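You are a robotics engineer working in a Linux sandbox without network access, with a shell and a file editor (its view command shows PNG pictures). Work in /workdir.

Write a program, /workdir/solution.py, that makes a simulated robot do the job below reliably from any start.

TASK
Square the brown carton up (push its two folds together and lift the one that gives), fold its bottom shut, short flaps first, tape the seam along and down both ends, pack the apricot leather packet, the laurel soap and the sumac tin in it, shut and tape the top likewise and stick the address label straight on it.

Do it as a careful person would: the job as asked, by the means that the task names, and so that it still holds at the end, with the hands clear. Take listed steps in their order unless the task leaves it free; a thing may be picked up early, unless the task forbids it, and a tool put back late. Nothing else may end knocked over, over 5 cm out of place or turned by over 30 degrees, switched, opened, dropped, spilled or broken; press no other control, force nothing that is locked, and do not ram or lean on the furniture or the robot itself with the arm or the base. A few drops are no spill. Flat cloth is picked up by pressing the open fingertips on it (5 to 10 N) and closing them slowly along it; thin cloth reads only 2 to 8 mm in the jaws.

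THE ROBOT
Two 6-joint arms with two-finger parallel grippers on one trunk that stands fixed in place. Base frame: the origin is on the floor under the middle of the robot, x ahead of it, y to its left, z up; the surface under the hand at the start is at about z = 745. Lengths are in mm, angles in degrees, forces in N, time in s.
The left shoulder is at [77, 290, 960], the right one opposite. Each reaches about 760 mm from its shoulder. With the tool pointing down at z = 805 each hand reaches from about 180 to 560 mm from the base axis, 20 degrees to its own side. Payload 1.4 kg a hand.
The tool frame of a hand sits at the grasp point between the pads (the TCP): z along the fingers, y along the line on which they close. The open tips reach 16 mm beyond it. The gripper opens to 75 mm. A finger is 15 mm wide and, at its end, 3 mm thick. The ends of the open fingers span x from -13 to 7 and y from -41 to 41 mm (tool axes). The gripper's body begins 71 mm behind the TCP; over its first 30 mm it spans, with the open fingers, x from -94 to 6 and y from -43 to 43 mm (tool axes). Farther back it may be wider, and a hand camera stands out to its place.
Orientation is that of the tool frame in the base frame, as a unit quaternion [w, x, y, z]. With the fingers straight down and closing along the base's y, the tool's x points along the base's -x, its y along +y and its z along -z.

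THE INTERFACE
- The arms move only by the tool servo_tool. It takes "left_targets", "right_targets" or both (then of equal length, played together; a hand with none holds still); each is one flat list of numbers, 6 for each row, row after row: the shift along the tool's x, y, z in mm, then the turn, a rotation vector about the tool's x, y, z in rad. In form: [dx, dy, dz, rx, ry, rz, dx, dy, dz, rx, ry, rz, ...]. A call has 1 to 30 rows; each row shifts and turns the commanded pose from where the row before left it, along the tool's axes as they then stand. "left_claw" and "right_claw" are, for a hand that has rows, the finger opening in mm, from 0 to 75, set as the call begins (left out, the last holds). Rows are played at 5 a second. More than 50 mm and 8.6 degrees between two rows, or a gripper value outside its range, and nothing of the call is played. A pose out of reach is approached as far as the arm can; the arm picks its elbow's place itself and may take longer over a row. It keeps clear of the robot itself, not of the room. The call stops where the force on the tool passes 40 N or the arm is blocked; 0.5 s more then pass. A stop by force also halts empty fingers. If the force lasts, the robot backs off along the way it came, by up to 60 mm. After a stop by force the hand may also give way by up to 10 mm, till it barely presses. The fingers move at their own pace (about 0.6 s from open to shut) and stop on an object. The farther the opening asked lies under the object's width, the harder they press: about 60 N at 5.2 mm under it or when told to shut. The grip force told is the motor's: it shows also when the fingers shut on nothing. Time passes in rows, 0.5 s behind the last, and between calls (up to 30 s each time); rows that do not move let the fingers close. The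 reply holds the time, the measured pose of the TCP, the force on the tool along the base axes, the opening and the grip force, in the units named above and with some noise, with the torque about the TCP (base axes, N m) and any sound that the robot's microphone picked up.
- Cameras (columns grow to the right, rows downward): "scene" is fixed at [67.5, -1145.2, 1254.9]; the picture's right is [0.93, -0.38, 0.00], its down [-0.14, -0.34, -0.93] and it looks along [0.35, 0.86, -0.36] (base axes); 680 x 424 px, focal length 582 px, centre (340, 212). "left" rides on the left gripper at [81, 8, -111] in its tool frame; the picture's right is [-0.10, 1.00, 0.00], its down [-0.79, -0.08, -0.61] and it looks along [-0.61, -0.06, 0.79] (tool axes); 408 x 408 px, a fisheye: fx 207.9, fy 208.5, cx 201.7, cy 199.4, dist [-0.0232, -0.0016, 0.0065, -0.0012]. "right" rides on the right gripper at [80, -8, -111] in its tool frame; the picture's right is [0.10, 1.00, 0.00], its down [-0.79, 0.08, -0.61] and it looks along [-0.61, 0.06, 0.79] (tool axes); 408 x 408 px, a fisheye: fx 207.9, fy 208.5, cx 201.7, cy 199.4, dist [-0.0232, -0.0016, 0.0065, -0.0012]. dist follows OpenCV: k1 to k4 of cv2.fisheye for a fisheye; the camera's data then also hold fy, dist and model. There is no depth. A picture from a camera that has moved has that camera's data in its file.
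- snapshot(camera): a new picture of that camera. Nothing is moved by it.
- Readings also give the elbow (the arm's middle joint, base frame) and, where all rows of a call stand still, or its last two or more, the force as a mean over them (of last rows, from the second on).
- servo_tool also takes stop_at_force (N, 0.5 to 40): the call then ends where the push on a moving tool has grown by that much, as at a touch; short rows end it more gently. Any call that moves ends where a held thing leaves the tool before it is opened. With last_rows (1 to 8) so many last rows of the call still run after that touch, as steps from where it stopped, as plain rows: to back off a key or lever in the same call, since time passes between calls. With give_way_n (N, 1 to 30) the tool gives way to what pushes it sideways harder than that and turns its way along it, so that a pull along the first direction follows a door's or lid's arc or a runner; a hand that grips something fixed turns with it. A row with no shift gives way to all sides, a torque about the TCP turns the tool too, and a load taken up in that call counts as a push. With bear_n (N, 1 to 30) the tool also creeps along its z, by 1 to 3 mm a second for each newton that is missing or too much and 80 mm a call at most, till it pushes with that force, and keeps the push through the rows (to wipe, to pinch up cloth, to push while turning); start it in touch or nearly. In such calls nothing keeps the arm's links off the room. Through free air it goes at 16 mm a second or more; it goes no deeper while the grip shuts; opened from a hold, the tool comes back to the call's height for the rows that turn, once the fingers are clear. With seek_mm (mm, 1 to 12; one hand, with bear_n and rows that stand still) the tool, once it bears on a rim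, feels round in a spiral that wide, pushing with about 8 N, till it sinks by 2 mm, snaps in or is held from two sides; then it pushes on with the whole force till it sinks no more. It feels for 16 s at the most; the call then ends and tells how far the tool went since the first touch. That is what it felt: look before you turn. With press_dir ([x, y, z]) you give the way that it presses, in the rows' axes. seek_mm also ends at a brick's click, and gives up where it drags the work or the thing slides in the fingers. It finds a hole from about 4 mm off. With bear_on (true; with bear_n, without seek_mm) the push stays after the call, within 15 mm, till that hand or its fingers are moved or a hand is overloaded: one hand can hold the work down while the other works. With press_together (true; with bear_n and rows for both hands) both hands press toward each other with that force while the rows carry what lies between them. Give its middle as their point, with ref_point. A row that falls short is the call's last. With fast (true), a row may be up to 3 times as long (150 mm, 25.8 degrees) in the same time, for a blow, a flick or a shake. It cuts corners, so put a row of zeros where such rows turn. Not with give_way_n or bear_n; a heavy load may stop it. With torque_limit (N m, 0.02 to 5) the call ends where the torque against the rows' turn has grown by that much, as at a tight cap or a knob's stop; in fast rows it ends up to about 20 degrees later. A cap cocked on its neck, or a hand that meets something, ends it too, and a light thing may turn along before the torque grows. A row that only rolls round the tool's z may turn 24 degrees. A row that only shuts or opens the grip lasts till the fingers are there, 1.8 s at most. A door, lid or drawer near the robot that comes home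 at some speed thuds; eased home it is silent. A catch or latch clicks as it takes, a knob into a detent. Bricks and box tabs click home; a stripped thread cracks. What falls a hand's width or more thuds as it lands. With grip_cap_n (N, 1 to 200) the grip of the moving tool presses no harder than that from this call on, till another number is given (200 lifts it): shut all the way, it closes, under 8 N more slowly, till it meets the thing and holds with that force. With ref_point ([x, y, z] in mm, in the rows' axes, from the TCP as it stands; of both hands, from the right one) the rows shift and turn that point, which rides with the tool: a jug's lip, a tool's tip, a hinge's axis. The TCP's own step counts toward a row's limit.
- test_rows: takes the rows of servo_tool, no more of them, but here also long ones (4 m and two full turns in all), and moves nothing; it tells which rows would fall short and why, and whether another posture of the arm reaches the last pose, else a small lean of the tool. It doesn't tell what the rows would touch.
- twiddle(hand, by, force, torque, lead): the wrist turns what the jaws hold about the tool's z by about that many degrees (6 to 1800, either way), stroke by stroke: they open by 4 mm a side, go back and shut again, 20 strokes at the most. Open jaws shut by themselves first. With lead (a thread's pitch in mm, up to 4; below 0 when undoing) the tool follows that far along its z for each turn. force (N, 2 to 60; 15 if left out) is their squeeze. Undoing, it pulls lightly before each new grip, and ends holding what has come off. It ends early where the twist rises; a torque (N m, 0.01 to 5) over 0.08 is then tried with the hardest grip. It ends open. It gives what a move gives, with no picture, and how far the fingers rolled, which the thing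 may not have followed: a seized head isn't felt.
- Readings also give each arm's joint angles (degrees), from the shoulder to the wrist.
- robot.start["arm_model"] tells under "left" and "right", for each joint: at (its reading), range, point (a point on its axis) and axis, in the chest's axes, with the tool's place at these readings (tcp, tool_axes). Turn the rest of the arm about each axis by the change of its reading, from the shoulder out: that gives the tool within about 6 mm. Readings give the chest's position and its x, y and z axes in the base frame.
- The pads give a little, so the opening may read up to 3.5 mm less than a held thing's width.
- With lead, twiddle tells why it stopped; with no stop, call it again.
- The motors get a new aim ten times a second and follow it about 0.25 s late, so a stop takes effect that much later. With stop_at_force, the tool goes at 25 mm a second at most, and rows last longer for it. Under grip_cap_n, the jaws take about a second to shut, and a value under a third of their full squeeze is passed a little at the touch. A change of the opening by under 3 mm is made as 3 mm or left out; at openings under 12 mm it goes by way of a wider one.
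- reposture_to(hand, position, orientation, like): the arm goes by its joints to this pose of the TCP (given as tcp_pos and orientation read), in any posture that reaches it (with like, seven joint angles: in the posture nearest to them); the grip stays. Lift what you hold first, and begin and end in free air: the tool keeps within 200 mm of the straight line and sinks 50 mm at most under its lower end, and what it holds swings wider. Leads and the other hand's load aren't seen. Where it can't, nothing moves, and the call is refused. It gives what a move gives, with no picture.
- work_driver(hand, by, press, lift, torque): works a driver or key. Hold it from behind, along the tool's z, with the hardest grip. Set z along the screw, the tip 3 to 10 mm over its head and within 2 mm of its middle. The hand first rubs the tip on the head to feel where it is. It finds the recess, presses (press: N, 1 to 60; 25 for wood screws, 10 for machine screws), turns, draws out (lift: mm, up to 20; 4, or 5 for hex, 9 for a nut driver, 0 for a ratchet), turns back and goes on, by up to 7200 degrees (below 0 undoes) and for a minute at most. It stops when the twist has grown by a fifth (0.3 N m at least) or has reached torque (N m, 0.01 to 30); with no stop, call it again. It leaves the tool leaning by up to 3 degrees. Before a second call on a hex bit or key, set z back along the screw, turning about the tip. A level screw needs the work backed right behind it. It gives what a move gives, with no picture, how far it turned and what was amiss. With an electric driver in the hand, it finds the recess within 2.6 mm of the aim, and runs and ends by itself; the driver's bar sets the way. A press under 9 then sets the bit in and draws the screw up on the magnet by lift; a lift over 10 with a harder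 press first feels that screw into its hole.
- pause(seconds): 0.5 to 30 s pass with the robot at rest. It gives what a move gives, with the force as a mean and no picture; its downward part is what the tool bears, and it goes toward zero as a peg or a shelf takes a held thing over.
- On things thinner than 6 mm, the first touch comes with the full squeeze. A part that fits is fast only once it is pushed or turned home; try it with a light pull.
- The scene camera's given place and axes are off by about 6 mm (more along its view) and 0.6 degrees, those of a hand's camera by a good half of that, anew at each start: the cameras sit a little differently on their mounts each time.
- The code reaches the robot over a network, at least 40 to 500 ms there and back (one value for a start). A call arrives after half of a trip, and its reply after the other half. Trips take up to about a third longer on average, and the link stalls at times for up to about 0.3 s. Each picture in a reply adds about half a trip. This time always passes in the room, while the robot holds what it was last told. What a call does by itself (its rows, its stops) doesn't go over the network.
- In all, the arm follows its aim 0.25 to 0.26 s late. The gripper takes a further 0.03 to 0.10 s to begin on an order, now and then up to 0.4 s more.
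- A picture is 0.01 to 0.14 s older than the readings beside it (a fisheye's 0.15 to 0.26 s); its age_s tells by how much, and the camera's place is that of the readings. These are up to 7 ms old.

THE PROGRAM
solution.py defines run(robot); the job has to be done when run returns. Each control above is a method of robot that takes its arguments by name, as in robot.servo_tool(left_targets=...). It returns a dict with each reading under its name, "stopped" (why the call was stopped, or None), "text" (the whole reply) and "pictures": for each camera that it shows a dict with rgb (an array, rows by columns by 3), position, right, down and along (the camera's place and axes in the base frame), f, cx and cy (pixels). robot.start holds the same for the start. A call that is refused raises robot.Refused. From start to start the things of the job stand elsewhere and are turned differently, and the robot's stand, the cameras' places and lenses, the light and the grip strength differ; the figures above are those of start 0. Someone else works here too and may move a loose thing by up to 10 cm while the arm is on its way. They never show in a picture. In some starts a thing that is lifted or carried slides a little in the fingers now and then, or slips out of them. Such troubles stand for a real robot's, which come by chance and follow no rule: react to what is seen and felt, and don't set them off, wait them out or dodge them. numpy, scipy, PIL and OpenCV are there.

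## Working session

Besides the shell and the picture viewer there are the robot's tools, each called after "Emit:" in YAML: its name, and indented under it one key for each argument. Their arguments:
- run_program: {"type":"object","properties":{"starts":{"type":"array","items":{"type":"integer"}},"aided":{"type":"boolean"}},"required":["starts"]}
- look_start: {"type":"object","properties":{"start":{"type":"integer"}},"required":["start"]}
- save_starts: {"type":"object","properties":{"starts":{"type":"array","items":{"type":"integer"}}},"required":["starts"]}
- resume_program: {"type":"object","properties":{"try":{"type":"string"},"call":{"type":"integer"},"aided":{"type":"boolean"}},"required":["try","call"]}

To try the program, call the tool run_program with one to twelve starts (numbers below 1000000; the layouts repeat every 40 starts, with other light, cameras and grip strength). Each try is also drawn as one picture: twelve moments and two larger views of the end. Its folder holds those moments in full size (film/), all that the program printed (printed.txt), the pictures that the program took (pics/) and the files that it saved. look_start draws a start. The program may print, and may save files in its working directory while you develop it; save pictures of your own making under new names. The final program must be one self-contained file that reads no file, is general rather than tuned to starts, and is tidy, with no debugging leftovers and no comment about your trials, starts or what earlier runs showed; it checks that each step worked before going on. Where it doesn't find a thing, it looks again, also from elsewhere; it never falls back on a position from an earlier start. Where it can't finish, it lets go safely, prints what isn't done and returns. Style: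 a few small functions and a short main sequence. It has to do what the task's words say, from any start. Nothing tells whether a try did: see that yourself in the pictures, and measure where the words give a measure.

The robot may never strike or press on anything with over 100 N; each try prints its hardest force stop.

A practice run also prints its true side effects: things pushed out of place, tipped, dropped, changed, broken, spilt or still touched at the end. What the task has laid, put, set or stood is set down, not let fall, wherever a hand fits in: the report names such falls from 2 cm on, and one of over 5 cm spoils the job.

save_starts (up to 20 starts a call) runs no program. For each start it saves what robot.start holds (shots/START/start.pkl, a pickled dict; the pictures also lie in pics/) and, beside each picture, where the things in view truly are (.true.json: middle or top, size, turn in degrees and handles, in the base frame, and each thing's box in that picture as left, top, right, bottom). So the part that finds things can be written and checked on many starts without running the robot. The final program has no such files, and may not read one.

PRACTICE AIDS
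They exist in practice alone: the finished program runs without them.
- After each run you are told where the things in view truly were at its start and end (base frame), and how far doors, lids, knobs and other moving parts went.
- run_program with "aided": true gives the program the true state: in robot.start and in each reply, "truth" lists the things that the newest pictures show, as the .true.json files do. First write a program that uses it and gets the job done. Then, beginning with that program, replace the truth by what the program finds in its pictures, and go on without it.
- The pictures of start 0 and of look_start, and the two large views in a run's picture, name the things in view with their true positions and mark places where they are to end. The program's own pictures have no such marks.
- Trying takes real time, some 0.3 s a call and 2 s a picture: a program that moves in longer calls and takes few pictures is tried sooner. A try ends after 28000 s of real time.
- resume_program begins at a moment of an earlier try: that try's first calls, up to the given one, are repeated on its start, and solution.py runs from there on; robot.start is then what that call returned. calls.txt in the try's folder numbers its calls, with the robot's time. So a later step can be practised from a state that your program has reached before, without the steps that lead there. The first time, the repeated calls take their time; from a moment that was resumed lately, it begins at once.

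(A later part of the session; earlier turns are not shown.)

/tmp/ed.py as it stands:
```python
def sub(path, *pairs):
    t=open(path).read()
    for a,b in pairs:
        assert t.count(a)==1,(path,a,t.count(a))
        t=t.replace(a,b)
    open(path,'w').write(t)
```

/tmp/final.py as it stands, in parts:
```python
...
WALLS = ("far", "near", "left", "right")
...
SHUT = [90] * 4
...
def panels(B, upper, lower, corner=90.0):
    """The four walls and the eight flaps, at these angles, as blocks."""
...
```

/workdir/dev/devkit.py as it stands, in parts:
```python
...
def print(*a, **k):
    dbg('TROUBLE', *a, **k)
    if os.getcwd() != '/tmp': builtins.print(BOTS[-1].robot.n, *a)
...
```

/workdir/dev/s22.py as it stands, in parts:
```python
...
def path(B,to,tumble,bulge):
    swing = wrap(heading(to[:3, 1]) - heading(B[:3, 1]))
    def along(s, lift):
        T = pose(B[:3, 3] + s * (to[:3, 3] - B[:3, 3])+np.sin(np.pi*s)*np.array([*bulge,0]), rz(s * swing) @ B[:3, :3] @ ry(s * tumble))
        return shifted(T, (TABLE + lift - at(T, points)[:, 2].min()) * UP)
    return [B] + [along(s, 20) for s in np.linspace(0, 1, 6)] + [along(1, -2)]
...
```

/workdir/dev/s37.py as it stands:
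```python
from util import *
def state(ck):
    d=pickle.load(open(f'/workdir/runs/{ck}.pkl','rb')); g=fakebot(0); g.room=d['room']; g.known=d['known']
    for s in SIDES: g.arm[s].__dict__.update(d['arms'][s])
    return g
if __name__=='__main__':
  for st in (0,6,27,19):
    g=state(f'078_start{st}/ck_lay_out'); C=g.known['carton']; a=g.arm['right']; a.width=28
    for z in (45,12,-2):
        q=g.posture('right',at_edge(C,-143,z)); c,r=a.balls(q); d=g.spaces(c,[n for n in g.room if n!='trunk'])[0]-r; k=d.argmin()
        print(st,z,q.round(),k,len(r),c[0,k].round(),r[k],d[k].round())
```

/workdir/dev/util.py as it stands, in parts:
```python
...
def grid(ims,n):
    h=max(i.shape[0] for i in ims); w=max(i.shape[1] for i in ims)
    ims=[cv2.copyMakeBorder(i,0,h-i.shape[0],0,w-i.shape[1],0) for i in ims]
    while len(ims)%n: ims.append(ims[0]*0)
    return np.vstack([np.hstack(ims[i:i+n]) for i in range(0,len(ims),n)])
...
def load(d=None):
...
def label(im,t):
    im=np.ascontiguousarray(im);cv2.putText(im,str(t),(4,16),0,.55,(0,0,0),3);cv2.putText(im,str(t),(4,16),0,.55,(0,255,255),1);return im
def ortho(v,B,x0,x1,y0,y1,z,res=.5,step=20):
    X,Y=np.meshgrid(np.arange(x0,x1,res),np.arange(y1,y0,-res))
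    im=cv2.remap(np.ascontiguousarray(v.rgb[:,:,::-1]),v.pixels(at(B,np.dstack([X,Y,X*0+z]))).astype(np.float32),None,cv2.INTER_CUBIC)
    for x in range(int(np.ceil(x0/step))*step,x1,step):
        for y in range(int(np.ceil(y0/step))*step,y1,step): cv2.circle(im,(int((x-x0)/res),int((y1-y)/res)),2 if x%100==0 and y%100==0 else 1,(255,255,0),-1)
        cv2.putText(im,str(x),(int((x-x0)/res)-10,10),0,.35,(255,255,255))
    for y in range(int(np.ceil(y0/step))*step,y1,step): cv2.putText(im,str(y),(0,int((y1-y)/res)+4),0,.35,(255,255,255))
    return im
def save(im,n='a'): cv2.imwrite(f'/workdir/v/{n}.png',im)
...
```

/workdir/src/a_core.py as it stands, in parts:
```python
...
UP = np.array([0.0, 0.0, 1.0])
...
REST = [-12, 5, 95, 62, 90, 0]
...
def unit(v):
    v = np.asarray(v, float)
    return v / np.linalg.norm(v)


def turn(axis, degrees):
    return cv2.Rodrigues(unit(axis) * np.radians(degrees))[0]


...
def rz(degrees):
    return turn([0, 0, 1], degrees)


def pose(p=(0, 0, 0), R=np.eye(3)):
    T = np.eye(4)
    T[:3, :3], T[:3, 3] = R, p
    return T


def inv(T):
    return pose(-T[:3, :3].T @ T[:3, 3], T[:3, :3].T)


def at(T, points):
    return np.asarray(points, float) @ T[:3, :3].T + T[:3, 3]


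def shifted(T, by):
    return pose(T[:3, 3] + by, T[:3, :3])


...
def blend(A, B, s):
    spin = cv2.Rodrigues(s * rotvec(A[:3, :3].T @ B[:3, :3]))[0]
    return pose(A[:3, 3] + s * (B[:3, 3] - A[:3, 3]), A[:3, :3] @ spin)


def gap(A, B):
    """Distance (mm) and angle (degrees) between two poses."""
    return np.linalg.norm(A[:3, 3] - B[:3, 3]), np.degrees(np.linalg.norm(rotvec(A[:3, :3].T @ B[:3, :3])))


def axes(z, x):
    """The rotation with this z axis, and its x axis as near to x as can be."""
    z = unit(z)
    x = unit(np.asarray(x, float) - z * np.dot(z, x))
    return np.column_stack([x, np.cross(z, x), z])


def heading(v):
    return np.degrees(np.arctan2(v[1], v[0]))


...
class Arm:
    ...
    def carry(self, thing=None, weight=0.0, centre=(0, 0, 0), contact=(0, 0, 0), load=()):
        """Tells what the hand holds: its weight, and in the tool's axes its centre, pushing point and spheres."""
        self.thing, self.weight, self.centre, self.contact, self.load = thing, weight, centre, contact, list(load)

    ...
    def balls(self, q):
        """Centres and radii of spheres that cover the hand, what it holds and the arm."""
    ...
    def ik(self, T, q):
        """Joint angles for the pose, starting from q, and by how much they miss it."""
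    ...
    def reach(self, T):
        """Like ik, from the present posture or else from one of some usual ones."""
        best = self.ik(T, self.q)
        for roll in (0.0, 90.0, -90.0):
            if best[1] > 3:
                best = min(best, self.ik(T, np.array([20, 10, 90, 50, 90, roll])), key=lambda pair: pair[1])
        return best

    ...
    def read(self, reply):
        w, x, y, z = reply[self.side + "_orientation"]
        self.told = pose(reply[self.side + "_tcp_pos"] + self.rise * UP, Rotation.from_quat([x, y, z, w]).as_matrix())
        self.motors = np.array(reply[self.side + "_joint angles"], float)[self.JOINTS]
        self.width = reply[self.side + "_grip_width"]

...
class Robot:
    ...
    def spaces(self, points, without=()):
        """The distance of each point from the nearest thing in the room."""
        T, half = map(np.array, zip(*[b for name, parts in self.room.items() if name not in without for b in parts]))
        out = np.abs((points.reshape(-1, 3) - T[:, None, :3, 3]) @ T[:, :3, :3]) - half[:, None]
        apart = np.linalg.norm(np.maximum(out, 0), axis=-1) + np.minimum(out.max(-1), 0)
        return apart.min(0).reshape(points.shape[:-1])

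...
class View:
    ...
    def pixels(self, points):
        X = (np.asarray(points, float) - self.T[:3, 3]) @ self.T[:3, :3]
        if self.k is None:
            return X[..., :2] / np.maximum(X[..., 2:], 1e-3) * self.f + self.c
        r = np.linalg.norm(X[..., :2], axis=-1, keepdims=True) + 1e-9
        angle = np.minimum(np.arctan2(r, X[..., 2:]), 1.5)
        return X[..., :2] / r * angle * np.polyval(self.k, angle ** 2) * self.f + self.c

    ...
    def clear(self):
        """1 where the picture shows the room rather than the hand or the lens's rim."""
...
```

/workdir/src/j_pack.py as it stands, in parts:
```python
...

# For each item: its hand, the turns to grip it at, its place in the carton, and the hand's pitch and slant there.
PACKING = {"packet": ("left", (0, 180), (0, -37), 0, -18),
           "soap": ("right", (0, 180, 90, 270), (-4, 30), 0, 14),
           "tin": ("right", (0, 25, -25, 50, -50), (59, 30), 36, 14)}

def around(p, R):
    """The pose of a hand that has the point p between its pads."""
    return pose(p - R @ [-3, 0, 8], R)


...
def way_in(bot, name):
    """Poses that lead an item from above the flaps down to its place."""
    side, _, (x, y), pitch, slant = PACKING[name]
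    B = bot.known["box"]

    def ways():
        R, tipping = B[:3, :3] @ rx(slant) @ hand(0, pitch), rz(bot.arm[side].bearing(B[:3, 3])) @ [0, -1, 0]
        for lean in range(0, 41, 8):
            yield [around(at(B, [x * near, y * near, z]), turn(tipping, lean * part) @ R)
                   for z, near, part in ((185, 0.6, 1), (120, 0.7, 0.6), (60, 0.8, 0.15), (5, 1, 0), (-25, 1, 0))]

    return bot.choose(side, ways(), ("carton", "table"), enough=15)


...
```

```bash
cd /workdir; awk '/checkpoint 11_/,/GAVE/' runs/088_start25/dev.txt | cut -c1-200 | head -50; echo; awk '/checkpoint 11_/,/checkpoint 12_/' runs/087_start24/dev.txt | cut -c1-200 | tail -16; grep -h -o "right top flap turns[^;]*" runs/087_start*/*.txt | head
```

```text
checkpoint 11_set_upright at call 402
402  l [ 364.   10. 1035.] e[-1.  3.  1.] a1 P[-0.5  0.1  0.4] w34 r [ 344. -120. 1032.] e[-1.  1. -1.] a0 P[-0.5 -0.8  1.7] w67
     Bt0 C[ 447 -142  802]y-167t90
packet [549.1 270.7 739.5] 81.0 1.12 0.6
packet [546.8 273.5 738.4] 81.0 1.12 0.66
417 gripped l [547. 269. 769.] e[-2.  1. -1.] a1 P[-0.3 -0.1  0.5] w50 r [ 378. -368. 1002.] e[-1. -0. -1.] a0 P[-0.4  0.2  1.6] w67
     Lb93 e gun[ 398 -499  779]y-7t0
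422 in l [432. -97. 785.] e[-2.  3. -2.] a0 P[-0.5  0.9  2.1] w50 r [ 378. -369. 1002.] e[-1. -1. -1.] a0 P[-0.4  0.2  1.6] w67
     acket[ 433 -102  773]y14t18
packet inside 0.68 [ -6.2 -33.5 -58.9]
soap [ 356.8 -367.9  742.9] 89.0 1.19 0.68
soap [ 355.6 -366.2  740.1] 88.0 1.24 0.74
441 gripped l [ 376.  370. 1004.] e[-4.  2.  1.] a1 P[-0.4 -0.5  1.9] w61 r [ 353. -371.  768.] e[-3. -0. -2.] a0 P[-0.4  0.9  3. ] w46
      soap[ 349 -368  766]y-91t0 Rb90 acket[ 432 -102  762]y13t0
445 in l [ 376.  370. 1004.] e[-4.  2.  1.] a1 P[-0.4 -0.5  1.9] w61 r [418. -39. 790.] e[3. 1. 3.] a1 P[-0.3 -0.2 -0.1] w46
      soap[419 -39 783]y-167t14 Lb90 Rt-2
soap inside 1.21 [  2.3  34.4 -58.9]
tin [ 455.1 -374.3  742.6] -0.0 1.31 0.65
tin [ 460.4 -374.4  742.3] 0.0 0.88 0.59
467 gripped l [ 376.  370. 1004.] e[-4.  2.  1.] a1 P[-0.4 -0.5  2.1] w61 r [ 450. -372.  767.] e[ 1. -1.  0.] a0 P[-0.8  0.3  1.3] w53
      soap[426 -32 767]y-163t4 c tin[ 452 -377  763]y-96t0
471 in l [ 376.  370. 1004.] e[-4.  2.  1.] a1 P[-0.4 -0.5  2.1] w61 r [487. -14. 814.] e[16. 12. 30.] a5 P[ 3.2  2.2 -7.9] w53
      soap[430 -28 765]y-165t0 C[ 450 -137  802]y-169t90 Lt-7 Rt139 acket[434 -98 762]y12t0 c tin[492 -14 810]y-55t16
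tin inside 1.01 [ 55.7  33.7 -58.9]
box [0.5]
checkpoint 12_pack at call 486
486  l [ 378.  368. 1002.] e[-2.  0. -1.] a0 P[-0.6 -0.2  2.1] w61 r [ 334. -119. 1032.] e[-3. -0. -0.] a0 P[ 0.2 -0.3  0.5] w60
      soap[404 -34 765]y-162t0 C[ 427 -142  802]y-167t90 Lt-8 Rt86 acket[ 411 -104  762]y14t0 c tin[473 -23 765]y-55t0
centre [409.6 -67.1 804.2] 13.894350879835821
box [0.493]
TROUBLE fold_short: the near flap is not between the fingers
['fold_short', 'hold_flap']
511 trouble l [319. -69. 906.] e[-0.  0. -1.] a0 P[-0.2  0.8  0.9] w0 r [ 380. -370. 1003.] e[ 0. -2. -0.] a0 P[ 0.5  0.3 -1.1] w60
      soap[427 -35 765]y-163t0 Bt1 C[ 449 -144  802]y-168t90 acket[ 433 -106  762]y13t0 c tin[497 -25 765]y-56t0
box [0.497]
TROUBLE fold_short: the near flap is not between the fingers
['fold_short', 'hold_flap']
535 trouble l [319. -67. 906.] e[-0.  1. -1.] a0 P[-0.4  0.9  0.7] w0 r [ 380. -369. 1003.] e[ 0. -1. -1.] a0 P[ 0.2  0.2 -0.5] w60
box [0.487]
TROUBLE fold_short: the near flap is not between the fingers
['fold_short', 'hold_flap']
558 trouble l [317. -66. 905.] e[-3.  2. -1.] a0 P[-0.4  1.1  1.4] w0 r [ 379. -369. 1002.] e[-0. -0. -1.] a0 P[-0.1  0.3  0.8] w60
box [0.492]
TROUBLE fold_short: the near flap is not between the fingers
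['fold_short', 'hold_flap']
581 trouble l [317. -68. 904.] e[-2.  1. -2.] a0 P[-0.5  1.6  1.8] w0 r [ 379. -369. 1001.] e[-1. -1. -3.] a0 P[-0.6  0.4  2.5] w60
TROUBLE GAVE UP fold_short

soap [ 340.  -358.2  742.4] 93.0 1.2 0.73
soap [ 338.6 -356.6  740.7] 94.0 1.24 0.75
419 gripped l [ 379.  368. 1002.] e[-1.  0. -1.] a0 P[-0.2 -0.1  0.9] w61 r [ 339. -358.  771.] e[-0.  2.  1.] a1 P[ 0.2 -0.6 -2. ] w46
      soap[ 342 -358  766]y-86t0 Rb90 acket[ 452 -104  762]y14t0
423 in l [ 379.  369. 1002.] e[-1.  1. -1.] a0 P[-0.2 -0.1  0.9] w61 r [425. -39. 792.] e[1. 3. 6.] a1 P[ 0.1 -0.2 -0.6] w46
      soap[428 -39 788]y-166t14 Lb90 Rt-1
soap inside 1.2 [ -1.1  35.4 -58.6]
tin [ 438.5 -356.4  742.7] 0.0 1.26 0.64
tin [ 446.9 -356.3  739.7] 0.0 0.78 0.59
447 gripped l [ 379.  369. 1002.] e[-1.  1. -1.] a0 P[-0.1 -0.2  0.7] w61 r [ 448. -354.  774.] e[ 7. -0.  7.] a2 P[ 1.  -0.4 -2.9] w52
      soap[437 -31 765]y-164t0 c tin[ 452 -353  763]y-90t0 e gun[ 410 -485  779]y-1t0
451 in l [ 379.  369. 1002.] e[-1.  1. -0.] a0 P[-0.1 -0.2  0.7] w61 r [487. -25. 786.] e[2. 0. 2.] a1 P[-0.1  0.1 -0.7] w52
      soap[436 -31 765]y-164t0 Lt-1 c tin[492 -23 775]y-50t13
tin inside 0.94 [ 61.   35.8 -58.6]
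box [0.502]
checkpoint 12_pack at call 466
```

```bash
cd /workdir/dev; cat > s42.py <<'E'
from s37 import *
def prof(g,name,way,w):
    side=PACKING[name][0]; a=g.arm[side]; a.width=w
    a.carry(name,.8,load=[(x-3,0,8,27) for x in ((-30,0,30) if name=='packet' else (0,))])
    B=g.known['box']; P=panels(B,[0]*4,SHUT,g.known['corner'])
    way=way+[shifted(way[-1],-12*UP)]
    poses=[blend(A,C,s) for A,C in zip(way,way[1:]) for s in np.linspace(0,1,6)]
    q=a.reach(poses[0])[0]; Q=[]
    for T in poses: q,m=a.ik(T,q); Q.append(q)
    c,r=a.balls(np.array(Q)); out=[]
    for k,n in enumerate(WALLS):
        room=g.room; g.room={'x':[P[k],P[4+k]]}; d=g.spaces(c)-r; g.room=room
        i,j=np.unravel_index(d.argmin(),d.shape); out.append(f"{n} {d.min():.0f}(b{j} z{at(inv(B),poses[i][:3,3])[2]:.0f})")
    return out
if __name__=='__main__':
  for st in (25,29,43):
    g=state(f'088_start{st}/ck_11_set_upright'); B=g.known['box']; print(st,B[:3,3],heading(B[:3,0]).round())
    for a in g.arm.values(): a.q=np.array(REST,float)
    for name,w,par in (('packet',50,None),('soap',46,None),('tin',54,((64,30),34)),('tin',54,((59,30),36))):
        if par: PACKING[name]=(*PACKING[name][:2],*par,14)
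        way=way_in(g,name); print(' ',name,par,'lean',gap(way[0],way[-1])[1].round(),prof(g,name,way,w))
E
python3 s42.py
```

```text
25 [428.3 -66.2 803.9] 14.0
  packet None lean 8.0 ['far 8(b27 z-29)', 'near 3(b0 z24)', 'left 26(b5 z-29)', 'right 5(b16 z13)']
  soap None lean 8.0 ['far 9(b25 z-29)', 'near -1(b0 z24)', 'left 10(b22 z13)', 'right 31(b5 z-29)']
  tin ((64, 30), 34) lean 0.0 ['far 8(b11 z10)', 'near 0(b0 z89)', 'left 5(b22 z10)', 'right 32(b10 z43)']
  tin ((59, 30), 36) lean 0.0 ['far 17(b11 z10)', 'near -6(b0 z89)', 'left 5(b22 z10)', 'right 32(b10 z43)']
29 [436.7 -66.4 803.4] 15.0
  packet None lean 16.0 ['far 8(b27 z-29)', 'near 3(b0 z24)', 'left 26(b5 z-29)', 'right 5(b16 z13)']
  soap None lean 16.0 ['far 9(b25 z-29)', 'near -2(b0 z24)', 'left 10(b22 z13)', 'right 31(b5 z-29)']
  tin ((64, 30), 34) lean 0.0 ['far 8(b11 z10)', 'near 0(b0 z89)', 'left 5(b22 z10)', 'right 32(b10 z43)']
  tin ((59, 30), 36) lean 0.0 ['far 17(b11 z10)', 'near -6(b0 z89)', 'left 5(b22 z10)', 'right 32(b10 z43)']
43 [428.7 -70.2 804.8] 13.0
  packet None lean 16.0 ['far 8(b27 z-29)', 'near 3(b0 z24)', 'left 26(b5 z-29)', 'right 5(b16 z13)']
  soap None lean 8.0 ['far 9(b25 z-29)', 'near -1(b0 z24)', 'left 10(b22 z13)', 'right 31(b5 z-29)']
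  tin ((64, 30), 34) lean 0.0 ['far 8(b11 z10)', 'near 0(b0 z89)', 'left 5(b22 z10)', 'right 32(b10 z43)']
  tin ((59, 30), 36) lean 0.0 ['far 17(b11 z10)', 'near -6(b0 z89)', 'left 5(b22 z10)', 'right 32(b10 z43)']
```

```bash
cd /workdir; cat > /tmp/e1.py <<'E'
import sys,re; sys.path.insert(0,'/tmp')
from ed import sub
t=open('src/j_pack.py').read()
old=t[t.index("# For each item"):t.index("def around")]
sub('src/j_pack.py',(old,'''# For each item: its hand, the turns to grip it at, its way in, and the hand's pitch and slant in the carton.
# The hand just fits between the short flaps; the way is x above the flaps, between them and at the bottom, and y.
PACKING = {"packet": ("left", (0, 180), (8, 4, 0, -37), 0, -18),
           "soap": ("right", (0, 180, 90, 270), (8, 4, -4, 30), 0, 14),
           "tin": ("right", (0, 25, -25, 50, -50), (68, 59, 59, 30), 34, 14)}


'''),
("side, _, (x, y), pitch, slant = PACKING[name]","side, _, (high, low, end, y), pitch, slant = PACKING[name]"),
("""            yield [around(at(B, [x * near, y * near, z]), turn(tipping, lean * part) @ R)
                   for z, near, part in ((185, 0.6, 1), (120, 0.7, 0.6), (60, 0.8, 0.15), (5, 1, 0), (-25, 1, 0))]
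""","""            yield [around(at(B, [x, y * aside, z]), turn(tipping, lean * part) @ R) for x, aside, z, part in (
                (high, 0.6, 185, 1), (high, 0.7, 120, 0.5), (high, 0.8, 55, 0.05), (low, 0.9, 5, 0), (end, 1, -25, 0))]
"""))
E
python3 /tmp/e1.py; cd dev; sed -i "s/,('tin',54,((64,30),34)),('tin',54,((59,30),36)))/,('tin',54,None))/" s42.py; python3 s42.py
```

```text
25 [428.3 -66.2 803.9] 14.0
  packet None lean 16.0 ['far 8(b27 z-29)', 'near 3(b0 z-17)', 'left 26(b5 z-29)', 'right 5(b16 z-22)']
  soap None lean 16.0 ['far 9(b11 z53)', 'near -1(b0 z-17)', 'left 10(b22 z-22)', 'right 31(b5 z-29)']
  tin None lean 0.0 ['far 9(b10 z40)', 'near 10(b0 z4)', 'left 5(b22 z-25)', 'right 30(b10 z40)']
29 [436.7 -66.4 803.4] 15.0
  packet None lean 16.0 ['far 8(b11 z63)', 'near 3(b0 z-17)', 'left 26(b5 z-29)', 'right 5(b16 z-22)']
  soap None lean 16.0 ['far 9(b11 z53)', 'near -1(b0 z-17)', 'left 10(b22 z-27)', 'right 31(b5 z-29)']
  tin None lean 0.0 ['far 9(b10 z40)', 'near 10(b0 z4)', 'left 5(b22 z-25)', 'right 30(b10 z40)']
43 [428.7 -70.2 804.8] 13.0
  packet None lean 16.0 ['far 8(b27 z-29)', 'near 3(b0 z-17)', 'left 26(b5 z-29)', 'right 5(b16 z-22)']
  soap None lean 8.0 ['far 8(b11 z53)', 'near -1(b0 z-17)', 'left 10(b22 z-27)', 'right 31(b5 z-29)']
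  tin None lean 0.0 ['far 9(b10 z40)', 'near 10(b0 z4)', 'left 5(b22 z-25)', 'right 30(b10 z40)']
```

```bash
cd /workdir/dev; sed -i "s/g.room={'x':\[P\[k\],P\[4+k\]\]}/g.room={'x':[(P[4+k][0]@pose([0,0,36]),P[4+k][1]*[1,1,.04])]}/" s42.py; python3 s42.py; cd ..; grep -h " in l " runs/08[78]_start*/dev.txt | awk '{print}' | grep -o "r \[[^]]*\] e\[[^]]*\] a[0-9]* P\[[^]]*\] w[45][0-9]" | head -24 | cut -c1-90; grep -h -A1 " in l " runs/087_start*/dev.txt | grep -o "[LRFB]t-\?[0-9]*" | sort | uniq -c | tr '\n' ' '
```

```text
25 [428.3 -66.2 803.9] 14.0
  packet None lean 16.0 ['far 8(b27 z-29)', 'near 8(b0 z23)', 'left 26(b5 z-29)', 'right 15(b16 z63)']
  soap None lean 16.0 ['far 9(b11 z53)', 'near 7(b0 z13)', 'left 17(b22 z76)', 'right 31(b5 z-29)']
  tin None lean 0.0 ['far 9(b10 z40)', 'near 19(b0 z86)', 'left 12(b22 z73)', 'right 30(b10 z40)']
29 [436.7 -66.4 803.4] 15.0
  packet None lean 16.0 ['far 8(b11 z63)', 'near 8(b0 z23)', 'left 26(b5 z-29)', 'right 15(b16 z63)']
  soap None lean 16.0 ['far 9(b11 z53)', 'near 7(b0 z13)', 'left 17(b22 z76)', 'right 31(b5 z-29)']
  tin None lean 0.0 ['far 9(b10 z40)', 'near 19(b0 z86)', 'left 12(b22 z73)', 'right 30(b10 z40)']
43 [428.7 -70.2 804.8] 13.0
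  packet None lean 16.0 ['far 8(b27 z-29)', 'near 8(b0 z23)', 'left 26(b5 z-29)', 'right 15(b16 z63)']
  soap None lean 8.0 ['far 8(b11 z53)', 'near 7(b0 z13)', 'left 17(b22 z76)', 'right 31(b5 z-29)']
  tin None lean 0.0 ['far 9(b10 z40)', 'near 19(b0 z86)', 'left 12(b22 z73)', 'right 30(b10 z40)']
r [417. -41. 790.] e[1. 1. 4.] a1 P[-0.1 -0.4  0.5] w46
r [480. -22. 787.] e[2. 3. 3.] a1 P[-0.3 -0.3 -0.3] w53
r [ 380. -367. 1005.] e[-0.  1.  1.] a0 P[ 0.5 -0.3 -1.2] w50
r [419. -40. 789.] e[2. 1. 3.] a1 P[-0.3 -0.1 -0.2] w46
r [479. -25. 784.] e[-1. -0.  1.] a0 P[-0.1 -0.2  0.2] w53
r [ 379. -366. 1004.] e[-0.  2.  1.] a0 P[ 0.4 -0.4 -1.4] w50
r [423. -40. 789.] e[3. 4. 4.] a1 P[-0.1 -0.  -0.6] w46
r [484. -23. 783.] e[2. 4. 1.] a1 P[-0.8 -0.9  1.1] w53
r [ 380. -368. 1003.] e[ 0. -0. -0.] a0 P[ 0.1 -0.  -0.5] w50
r [419. -39. 790.] e[-1.  0.  2.] a0 P[-0.  -0.  -0.2] w46
r [483. -23. 787.] e[1. 1. 2.] a1 P[-0.4 -0.3  0.2] w53
r [ 380. -371. 1004.] e[ 0. -3.  2.] a0 P[ 0.7  0.4 -2. ] w50
r [421. -41. 802.] e[ 0. -0. 17.] a0 P[ 0.6  1.6 -4.9] w45
r [484. -23. 784.] e[1. 1. 2.] a1 P[-0.2 -0.1 -0.4] w53
r [ 382. -368. 1000.] e[ 2. -0. -3.] a0 P[-0.6  0.   1.4] w50
r [418. -39. 790.] e[-0.  1.  3.] a1 P[-0.1 -0.6  1.4] w46
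r [480. -24. 785.] e[-0. -1.  2.] a0 P[-0.4 -0.1  0.3] w52
r [ 380. -370. 1000.] e[ 0. -2. -2.] a0 P[ 0.1  0.2 -0. ] w50
r [426. -41. 789.] e[4. 1. 6.] a1 P[-0.4  0.3 -1.4] w46
r [491. -26. 778.] e[ 8. -0. -2.] a2 P[-2.5 -1.   1.6] w52
r [425. -39. 792.] e[1. 3. 6.] a1 P[ 0.1 -0.2 -0.6] w46
r [487. -25. 786.] e[2. 0. 2.] a1 P[-0.1  0.1 -0.7] w52
r [ 381. -370. 1002.] e[ 1. -2. -0.] a0 P[ 0.5  0.2 -1.5] w50
r [416. -42. 789.] e[2. 1. 3.] a1 P[-0.3 -0.1  0.1] w58
      1 Bt1       8 Lt-1       1 Lt-32       3 Rt-0       5 Rt-1       2 Rt-2       1 Rt-3 
```

```bash
cd /workdir; grep -A1 " in l " runs/08[5678]_start*/dev.txt | python3 -c "
import sys,re
L=sys.stdin.read().split('\n')
import numpy as np
R={}
for i,l in enumerate(L):
    if ' in l ' in l:
        for m in re.finditer(r'([lr]) \[([^]]*)\] e\[([^]]*)\] a\d+ P\[([^]]*)\] w(\d+)',l):
            p=np.array(m[2].split(),float)
            if p[2]<830 and p[0]>395 and abs(p[1]+50)<70:
                e=np.array(m[3].split(),float); k='packet' if m[1]=='l' else 'soap' if p[0]<450 else 'tin'
                if k=='tin' and '088' in l: continue
                R.setdefault(k,[]).append(e)
                if np.abs(e).max()>6: print(l.split('/')[1],k,e,m[4],L[i+1].split('txt')[1][:110])
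for k,v in R.items(): print(k,len(v),np.mean(v,0).round(1),np.std(v,0).round(1))
"; grep -E "TROUBLE|STOP|heard" runs/088_start28/dev.txt | head -20 | cut -c1-150;  awk '/checkpoint 8_/,/checkpoint 9_/' runs/088_start28/dev.txt | grep -B12 "TROUBLE" | cut -c1-170
```

```text
087_start157 soap [ 0. -0. 17.]  0.6  1.6 -4.9 -      soap[421 -40 773]y-165t14 Rt-1 acket[ 445 -105  762]y-166t0 c tin[ 496 -403  763]y42t0
087_start17 packet [-3.  6. -8.] -0.4  0.6  2.  -     Lb93 acket[ 437 -104  773]y-165t17
087_start22 tin [ 8. -0. -2.] -2.5 -1.   1.6 -      soap[431 -32 765]y-168t0 Bt1 C[ 468 -140  802]y-166t90 Lt-32 acket[ 460 -102  762]y-166t0 c tin[488 -30
088_start119 packet [ 1. -2. 16.]  0.6 -1.3 -2.2 -     C[ 455 -127  802]y-165t90 Lb90 Rb95 acket[442 -91 791]y-175t31
packet 41 [-1.1  1.9 -1.9] [1.1 1.4 3.6]
soap 41 [2.  1.2 3.4] [1.7 1.1 2.5]
tin 29 [1.5 1.2 1.5] [1.8 1.1 1.3]
  call 307 heard: rip
  call 309 heard: rip
  call 317 heard: rip
  call 318 heard: rip
  call 322 heard: rip, rip
  call 323 heard: rip, rip
  call 324 heard: rip, rip
  call 334 heard: rip
  call 335 heard: snap
TROUBLE tape: the roller has lost the near end
  call 391 heard: rip
  call 393 heard: rip
  call 400 heard: rip
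  call 402 heard: rip
  call 406 heard: rip, rip
  call 407 heard: rip, rip
  call 408 heard: rip, rip
  call 417 heard: rip
  call 418 heard: snap
TROUBLE tape: the roller has lost the near end
323 [-30.   67.3  48. ] [-31.   -1.3  66.5] [-0.5  0.2 -6.9]
  call 324 heard: rip, rip
324 [-101.    67.3   47. ] [-103.3   -0.2   64.1] [-0.7 -0.  -6.7]
329 [-108.    67.8   46. ] [-112.9    2.4   65.2] [-0.5 -0.4 -0.5]
330 [-130.    65.8   45. ] [-135.4    1.6   63.6] [0.7 0.4 0.1]
331 [-130.    46.8   44. ] [-134.2    0.8   47.6] [ 1.1  0.7 -0.5]
332 [-127.    46.8   44. ] [-128.8   -0.    46. ] [1.8 0.2 0. ]
333 [-127.    46.8   44. ] [-129.7    0.8   46.1] [ 1.4 -0.2  0.5]
  call 334 heard: rip
334 [-127.7   46.8   44. ] [-95.6 -10.3  77.8] [ 2.3  0.2 -0.1]
  call 335 heard: snap
335 [-127.7   46.8   44. ] [-83.  -10.9  64.9] [ 2.2  1.3 -1.2]
TROUBLE tape: the roller has lost the near end
--
407 [-30.   67.2  48. ] [-32.4  -0.8  68.1] [ 0.4  0.8 -8.2]
  call 408 heard: rip, rip
408 [-101.    67.2   47. ] [-103.8   -1.1   65.7] [ 0.4  0.8 -8.2]
412 [-108.    67.7   46. ] [-111.6   -1.1   65.3] [ 1.4  1.3 -3.1]
413 [-130.    65.7   45. ] [-137.1    2.9   63. ] [ 1.9  1.1 -1.2]
414 [-130.    46.7   44. ] [-131.4    1.1   50.7] [ 2.6  1.8 -2.7]
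415 [-127.    46.7   44. ] [-130.6    2.1   46.5] [ 3.6  1.2 -2.1]
416 [-127.    46.7   44. ] [-130.5    0.2   47.1] [ 4.1  1.6 -2.6]
  call 417 heard: rip
417 [-128.5   46.7   44. ] [-96.5 -12.7  81. ] [ 7.   3.2 -4.5]
  call 418 heard: snap
418 [-128.5   46.7   44. ] [-82.1 -11.5  66.3] [ 2.7  1.7 -1.8]
TROUBLE tape: the roller has lost the near end
```

```bash
cd /workdir; python3 - <<'P'
import re,glob,numpy as np
np.set_printoptions(precision=0,suppress=True,linewidth=200)
for d in sorted(glob.glob('/workdir/runs/08[678]_*')):
    try: t=open(d+'/dev.txt').read()
    except: continue
    rows=[np.array(' '.join(m).split(),float) for m in re.findall(r'^\d+ \[([^]]*)\] \[([^]]*)\] \[([^]]*)\]$',t,re.M)]
    out=[]
    for i,r in enumerate(rows):
        if r[0]==-127 and rows[i+1][0]!=-127 and r[2]==44 and rows[i-1][0]==-127:
            top=[q for q in rows[:i] if q[0]==-101][-1]
            out.append(f"top{top[1]:.0f}/{top[5]:.0f} x{r[3]:.0f}>{rows[i+1][3]:.0f},{rows[i+2][3]:.0f} dz"+','.join(f"{q[5]-q[1]:.0f}" for q in rows[i:i+7] if q[2] in(43,44))+f" F{r[6]:.0f},{rows[i+1][6]:.0f},{rows[i+1][8]:.0f}")
    print(d[-12:],' | '.join(out))
P
```

```text
086_start101 
086_start106 top69/68 x-127>-126,-126 dz-0,-0,-0,7,1,6,2 F2,5,0
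086_start115 top71/70 x-130>-130,-129 dz-2,-1,-1,2,-1,2,0 F6,10,-5 | top66/69 x-126>-125,-125 dz4,-3,-3,2,1,1,1 F1,4,2
086_start117 top70/70 x-132>-130,-130 dz-3,-1,-1,3,0,4,1 F-0,6,-0 | top73/69 x-126>-123,-123 dz0,2,3,4,-0,4,-0 F3,6,-1
/086_start15 top68/69 x-125>-124,-124 dz-0,-3,-2,1,0,3,-0 F-2,3,3
/086_start20 top68/66 x-127>-126,-125 dz-3,-3,-3,2,2,0,2 F-2,5,1
/086_start40 top67/69 x-128>-127,-126 dz-0,-3,-1,1,-1,3,0 F4,8,-2
/086_start48 top70/70 x-132>-131,-131 dz-2,1,0,4,3,4,0 F2,6,-0 | top76/74 x-129>-128,-128 dz1,1,1,6,-0,5,1 F4,6,-1
/086_start52 top67/67 x-127>-125,-125 dz0,-6,-0,-0,-1,2,-0 F-0,2,4
/086_start89 top69/68 x-128>-126,-126 dz0,2,2,6,4,7,1 F5,9,-4 | top72/74 x-128>-127,-127 dz-1,-3,-0,2,-1,2,-1 F3,8,-3
/086_start90 top67/69 x-128>-126,-126 dz-1,-3,-3,-1,-2,1,-0 F1,3,3
/086_start91 top65/66 x-128>-126,-126 dz-2,-6,-3,-2,-1,-0,-1 F-2,2,4
087_start129 top67/65 x-128>-126,-126 dz-1,-0,-0,5,2,6,2 F1,5,1 | top65/68 x-129>-128,-128 dz-1,-2,-1,2,-1,2,1 F-1,5,1
087_start131 top65/66 x-127>-126,-125 dz-0,-0,1,4,0,5,2 F2,8,-3
087_start141 top64/64 x-124>-123,-122 dz0,-3,-1,3,0,4,-1 F1,6,-1 | top66/66 x-124>-122,-122 dz1,-3,0,1,-1,2,-0 F1,5,0
087_start146 top69/68 x-130>-129,-129 dz-2,0,0,3,-0,4,0 F-1,5,1 | top75/78 x-129>-127,-127 dz-1,-2,-2,2,-3,2,1 F5,8,-3
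087_start155 top67/68 x-124>-123,-122 dz2,-2,-0,4,3,5,1 F3,6,-1
087_start157 top69/67 x-130>-127,-127 dz0,1,1,2,2,4,2 F-1,4,1
/087_start17 top68/66 x-130>-129,-128 dz-0,4,4,8,2,8,1 F3,7,-1 | top73/74 x-128>-126,-126 dz1,-4,-0,-1,-0,2,0 F7,8,-3
/087_start22 top67/66 x-128>-125,-126 dz-0,-1,-2,4,2,6,-1 F1,4,1
/087_start24 top68/69 x-130>-129,-129 dz-1,2,2,6,-1,5,2 F2,7,-2 | top75/76 x-128>-127,-127 dz1,2,1,3,2,3,2 F9,12,-8
/087_start80 top68/68 x-125>-125,-124 dz0,-5,-4,0,-0,0,-1 F0,5,1 | top71/74 x-126>-125,-125 dz-0,-5,-2,-1,-1,0,0 F1,4,2
/087_start88 top70/70 x-128>-127,-127 dz-1,-1,-1,1,1,4,1 F-1,4,2 | top72/76 x-129>-128,-128 dz0,-2,-1,1,-2,0,-0 F4,8,-2
/087_start92 top67/66 x-123>-121,-120 dz1,-3,-2,3,1,5,1 F1,5,0 | top77/75 x-127>-126,-126 dz-1,-3,-2,0,-1,1,-0 F-1,3,2
088_start119 top73/72 x-127>-124,-125 dz-1,-0,-1,4,-0,2,3 F2,5,1
088_start195 top65/66 x-127>-126,-125 dz-1,-2,-2,2,-0,4,-2 F4,9,-4
/088_start25 top69/68 x-129>-128,-127 dz-1,1,1,5,2,7,1 F1,7,-1
/088_start28 top67/64 x-130>-96,-83 dz-1,31,18 F1,2,-0 | top67/66 x-130>-96,-82 dz0,34,20 F4,7,-4 | top69/67 x-130>-128,-128 dz-1,1,1,4,1,7,2 F0,4,2
/088_start29 top70/70 x-130>-128,-127 dz1,3,2,5,2,7,2 F1,7,-2
/088_start30 top67/69 x-123>-123,-122 dz-1,-9,-4,-1,-3,-1,-2 F0,4,2
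/088_start32 top64/67 x-127>-126,-125 dz-1,-0,-2,2,2,5,3 F4,9,-4
/088_start34 
/088_start36 top66/64 x-129>-126,-126 dz-1,4,3,8,2,8,1 F1,5,0
/088_start43 top68/68 x-127>-126,-126 dz-0,-0,0,2,1,5,1 F2,6,-1
/088_start47 top64/66 x-123>-122,-122 dz1,-4,-2,0,-1,2,-0 F1,5,0
/088_start62 top69/67 x-129>-126,-127 dz-1,0,0,4,1,6,0 F1,4,1
```

```bash
cd /workdir/dev; cat > s43.py <<'E'
from s37 import *
import sys
def ends(runs):
    ims=[]
    for r in runs:
        try: V,arms,_=load(r)
        except Exception as e: print(r,e); continue
        ck=sorted(glob.glob(f'/workdir/runs/{r}/ck_*'),key=os.path.getmtime)[-1]; B=pickle.load(open(ck,'rb'))['known']['box']
        I=[v for v in V if getattr(v,'tag','')=='inspect']
        if len(I)<3: print(r,len(I)); continue
        F=[B@pose([-113.6,0,0],axes([-1,0,0],[0,-1,0])),B@pose([113.6,0,0],axes([1,0,0],[0,1,0])),B@pose([0,0,59],rz(-90))]
        row=[ortho(v,T,-60,60,-70,70,0,res=.8,step=20) for v,T in zip(I[:2],F)]+[ortho(I[2],B@pose([0,0,59]),-125,125,-88,87,0,res=1,step=200)]
        ims.append(label(np.hstack([i[:175] for i in row]),r[4:]))
    save(grid(ims,3))
ends([os.path.basename(d) for d in sorted(glob.glob(f'/workdir/runs/{sys.argv[1]}_*'))])
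E
python3 s43.py 087
```

```text
087_start80 [Errno 2] No such file or directory: '/workdir/runs/087_start80/log.pkl'
```

View /workdir/v/a.png

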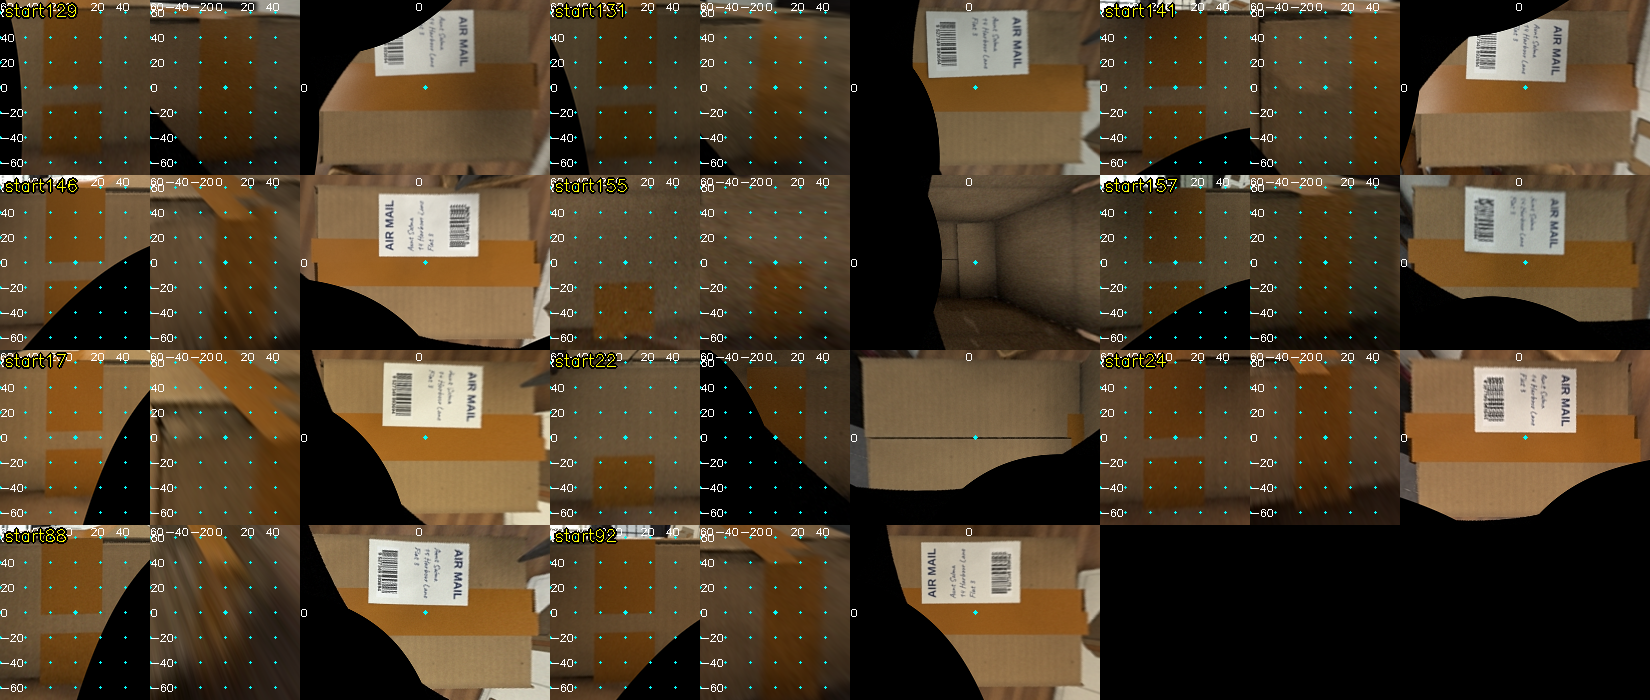

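```bash
cd /workdir; for s in 129 24 88 17; do grep -E "^[0-9]+ \[|heard" runs/087_start$s/dev.txt | awk '/\[138\./{c=0} c++<13' | cut -c1-100 | tr -s ' ' | head -26 | paste -sd'|' | cut -c1-1150; echo; done; cd dev; cat > s42.py <<'E'
from s37 import *
V,arms,_=load('087_start24'); g=state('087_start24/ck_0_survey'); S=g.room['stand'][0][0]
F=S@pose([-75,0,-20],axes([-1,0,0],[0,-1,0]))
H=[v for v in V if v.arm]
def sc(v):
    d=F[:3,3]-v.T[:3,3]; return (unit(d)@v.T[:3,2]>.75)*v.clear()[tuple(np.clip(v.pixels(F[:3,3]+[0,0,40]).astype(int),0,407)[::-1])]/np.linalg.norm(d)
H.sort(key=sc,reverse=True)
save(grid([ortho(v,F,-200,200,-140,140,0,res=.5,step=400) for v in H[:2]],2))
E
python3 s42.py
```

```text
345 [138 4 73] [133.7 1.2 1.6] [-0.5 -1.1 2.2]|346 [138 4 73] [138.2 -1.7 4.8] [-0.1 -0.4 1.1]|347 [126 4 76] [127.9 -0.8 3.7] [-1.7 0.4 -0.4]|348 [126 4 76] [128.5 -1.2 3.6] [-2. 0.2 -0.1]|349 [125.5 4. 76. ] [124.7 -1. 3.6] [-5.3 0.3 -0.1]|350 [125.5 4. 76. ] [124.5 -1.5 2.9] [-5.2 0.6 -0.5]|351 [125.5 26. 72. ] [124.4 -2.7 18.9] [-5.1 0.8 -0.2]| call 352 heard: rip|352 [125.5 26. 72. ] [124.1 -2.6 25. ] [-5.1 0.9 0.1]| call 353 heard: rip|353 [125.5 46. 68. ] [124.1 -0.3 40. ] [-5.1 1. 0.1]|354 [125.5 46. 68. ] [124.4 -0. 43.2] [-5.5 0.6 0.7]|356 [128.5 52. 65. ] [126.7 0.4 46.4] [-0.7 0.8 -0. ]|357 [130.5 76. 64. ] [128.4 6.2 72.8] [0.2 0.1 0.2]|679 [138 4 73] [138.5 0.1 3.7] [ 0.4 -0.1 -0. ]|680 [126 4 76] [125.3 0.1 3.2] [-1.3 0.4 -0.9]|681 [126 4 76] [124.8 1.1 3.6] [-1.5 -0. -0.1]| call 682 heard: rip|682 [121.8 4. 76. ] [121.6 -0.3 4.5] [-5.8 -0.6 0.9]|683 [121.8 4. 76. ] [121.2 1.7 4. ] [-6. -1. 1.6]| call 684 heard: rip|684 [121.8 26. 72. ] [121.7 -0.5 22.2] [-5.7 -0.6 1.1]|685 [121.8 26. 72. ] [121.6 0.3 23.9] [-6. -0.9 1.5]| call 686 heard: rip|686 [121.8 46.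 68. ] [121.2 0.7 43.1] [-5.5 -0.5 0.7]|687 [121.8 46. 68. ] [

276 [138 4 73] [134.2 0.4 3.9] [ 0.3 -0. 0.2]|277 [138 4 73] [138.6 0.1 5.4] [ 0.5 0.3 -0.4]|278 [126 4 76] [125.7 1. 4.7] [-1.5 0.2 -0.4]|279 [126 4 76] [125.7 1.3 3.6] [-1.6 0.1 -0.4]|280 [122.7 4. 76. ] [123.1 2.8 3.5] [-5.4 -0.5 0.2]|281 [122.7 4. 76. ] [123.4 1.1 3.5] [-5.6 -1. 0.9]| call 282 heard: rip|282 [122.7 26. 72. ] [121.9 -4.2 23.6] [-5.2 0. -0.2]|283 [122.7 26. 72. ] [122. -5.9 24.4] [-5.2 0.6 -0.2]| call 284 heard: rip|284 [122.7 46. 68. ] [122.3 -3.1 41.5] [-5.1 0.8 -0. ]|285 [122.7 46. 68. ] [122.4 -2.2 45.8] [-5. 1.1 -0.4]|287 [125.7 52. 65. ] [124.2 1.2 47.9] [-1. 0.4 0.2]|288 [127.7 76. 64. ] [127.2 4.7 74.4] [ 0.6 0.5 -0.7]

324 [138 4 73] [136.4 -1. 4.3] [ 0.3 0.4 -0.7]|325 [138 4 73] [139.3 -1. 3.9] [ 0.3 0.7 -1.2]|326 [126 4 76] [127.4 -0.4 3.1] [-1.9 0.5 -1. ]|327 [126 4 76] [127.7 -0.7 3.2] [-2. 0.5 -0.9]|328 [124.7 4. 76. ] [125.3 -1.3 3.4] [-5.3 0.7 -0.9]|329 [124.7 4. 76. ] [124.9 -1.3 3.6] [-5.1 1. -1.5]|330 [124.7 26. 72. ] [124.3 -2.9 19.8] [-5. 1. -0.7]| call 331 heard: rip|331 [124.7 26. 72. ] [124.4 -2.1 22.1] [-5.3 1. -0.6]| call 332 heard: rip|332 [124.7 46. 68. ] [124.2 -0.3 41.6] [-5.3 1. -0.5]|333 [124.7 46. 68. ] [124.3 0.3 45.3] [-5.6 0.6 0.3]|335 [127.7 52. 65. ] [125.6 1.2 47.6] [-1. 0.6 -0.1]

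300 [138 4 73] [133.5 1.4 2.5] [ 0.2 -0.3 0.6]|301 [138 4 73] [138.8 -0.5 3.9] [ 0.5 0.2 -0.1]|302 [126 4 76] [124.7 1.9 4.8] [-1.6 -0.2 0.1]|303 [126 4 76] [124.6 1.8 4.3] [-1.6 -0.1 -0.4]|304 [121.6 4. 76. ] [121. 3.1 3.9] [-5.4 -0.8 0.4]|305 [121.6 4. 76. ] [120.5 2.7 3.9] [-5.4 -1.1 0.5]|306 [121.6 26. 72. ] [118.5 -5.7 21.4] [-5.4 -0.4 0.5]| call 307 heard: rip|307 [121.6 26. 72. ] [119.6 -7.5 30.2] [-4.7 1. -1. ]| call 308 heard: rip|308 [121.6 46. 68. ] [119. -4.3 40.6] [-4.9 1. -0.4]|309 [121.6 46. 68. ] [119. -3.9 43.2] [-5. 1.2 -0.3]|311 [124.6 52. 65. ] [121.8 3.7 46.8] [-1.2 -0.1 1.1]|312 [126.6 76. 64. ] [124.6 6.3 73.4] [ 0.2 -0.1 0.2]
```

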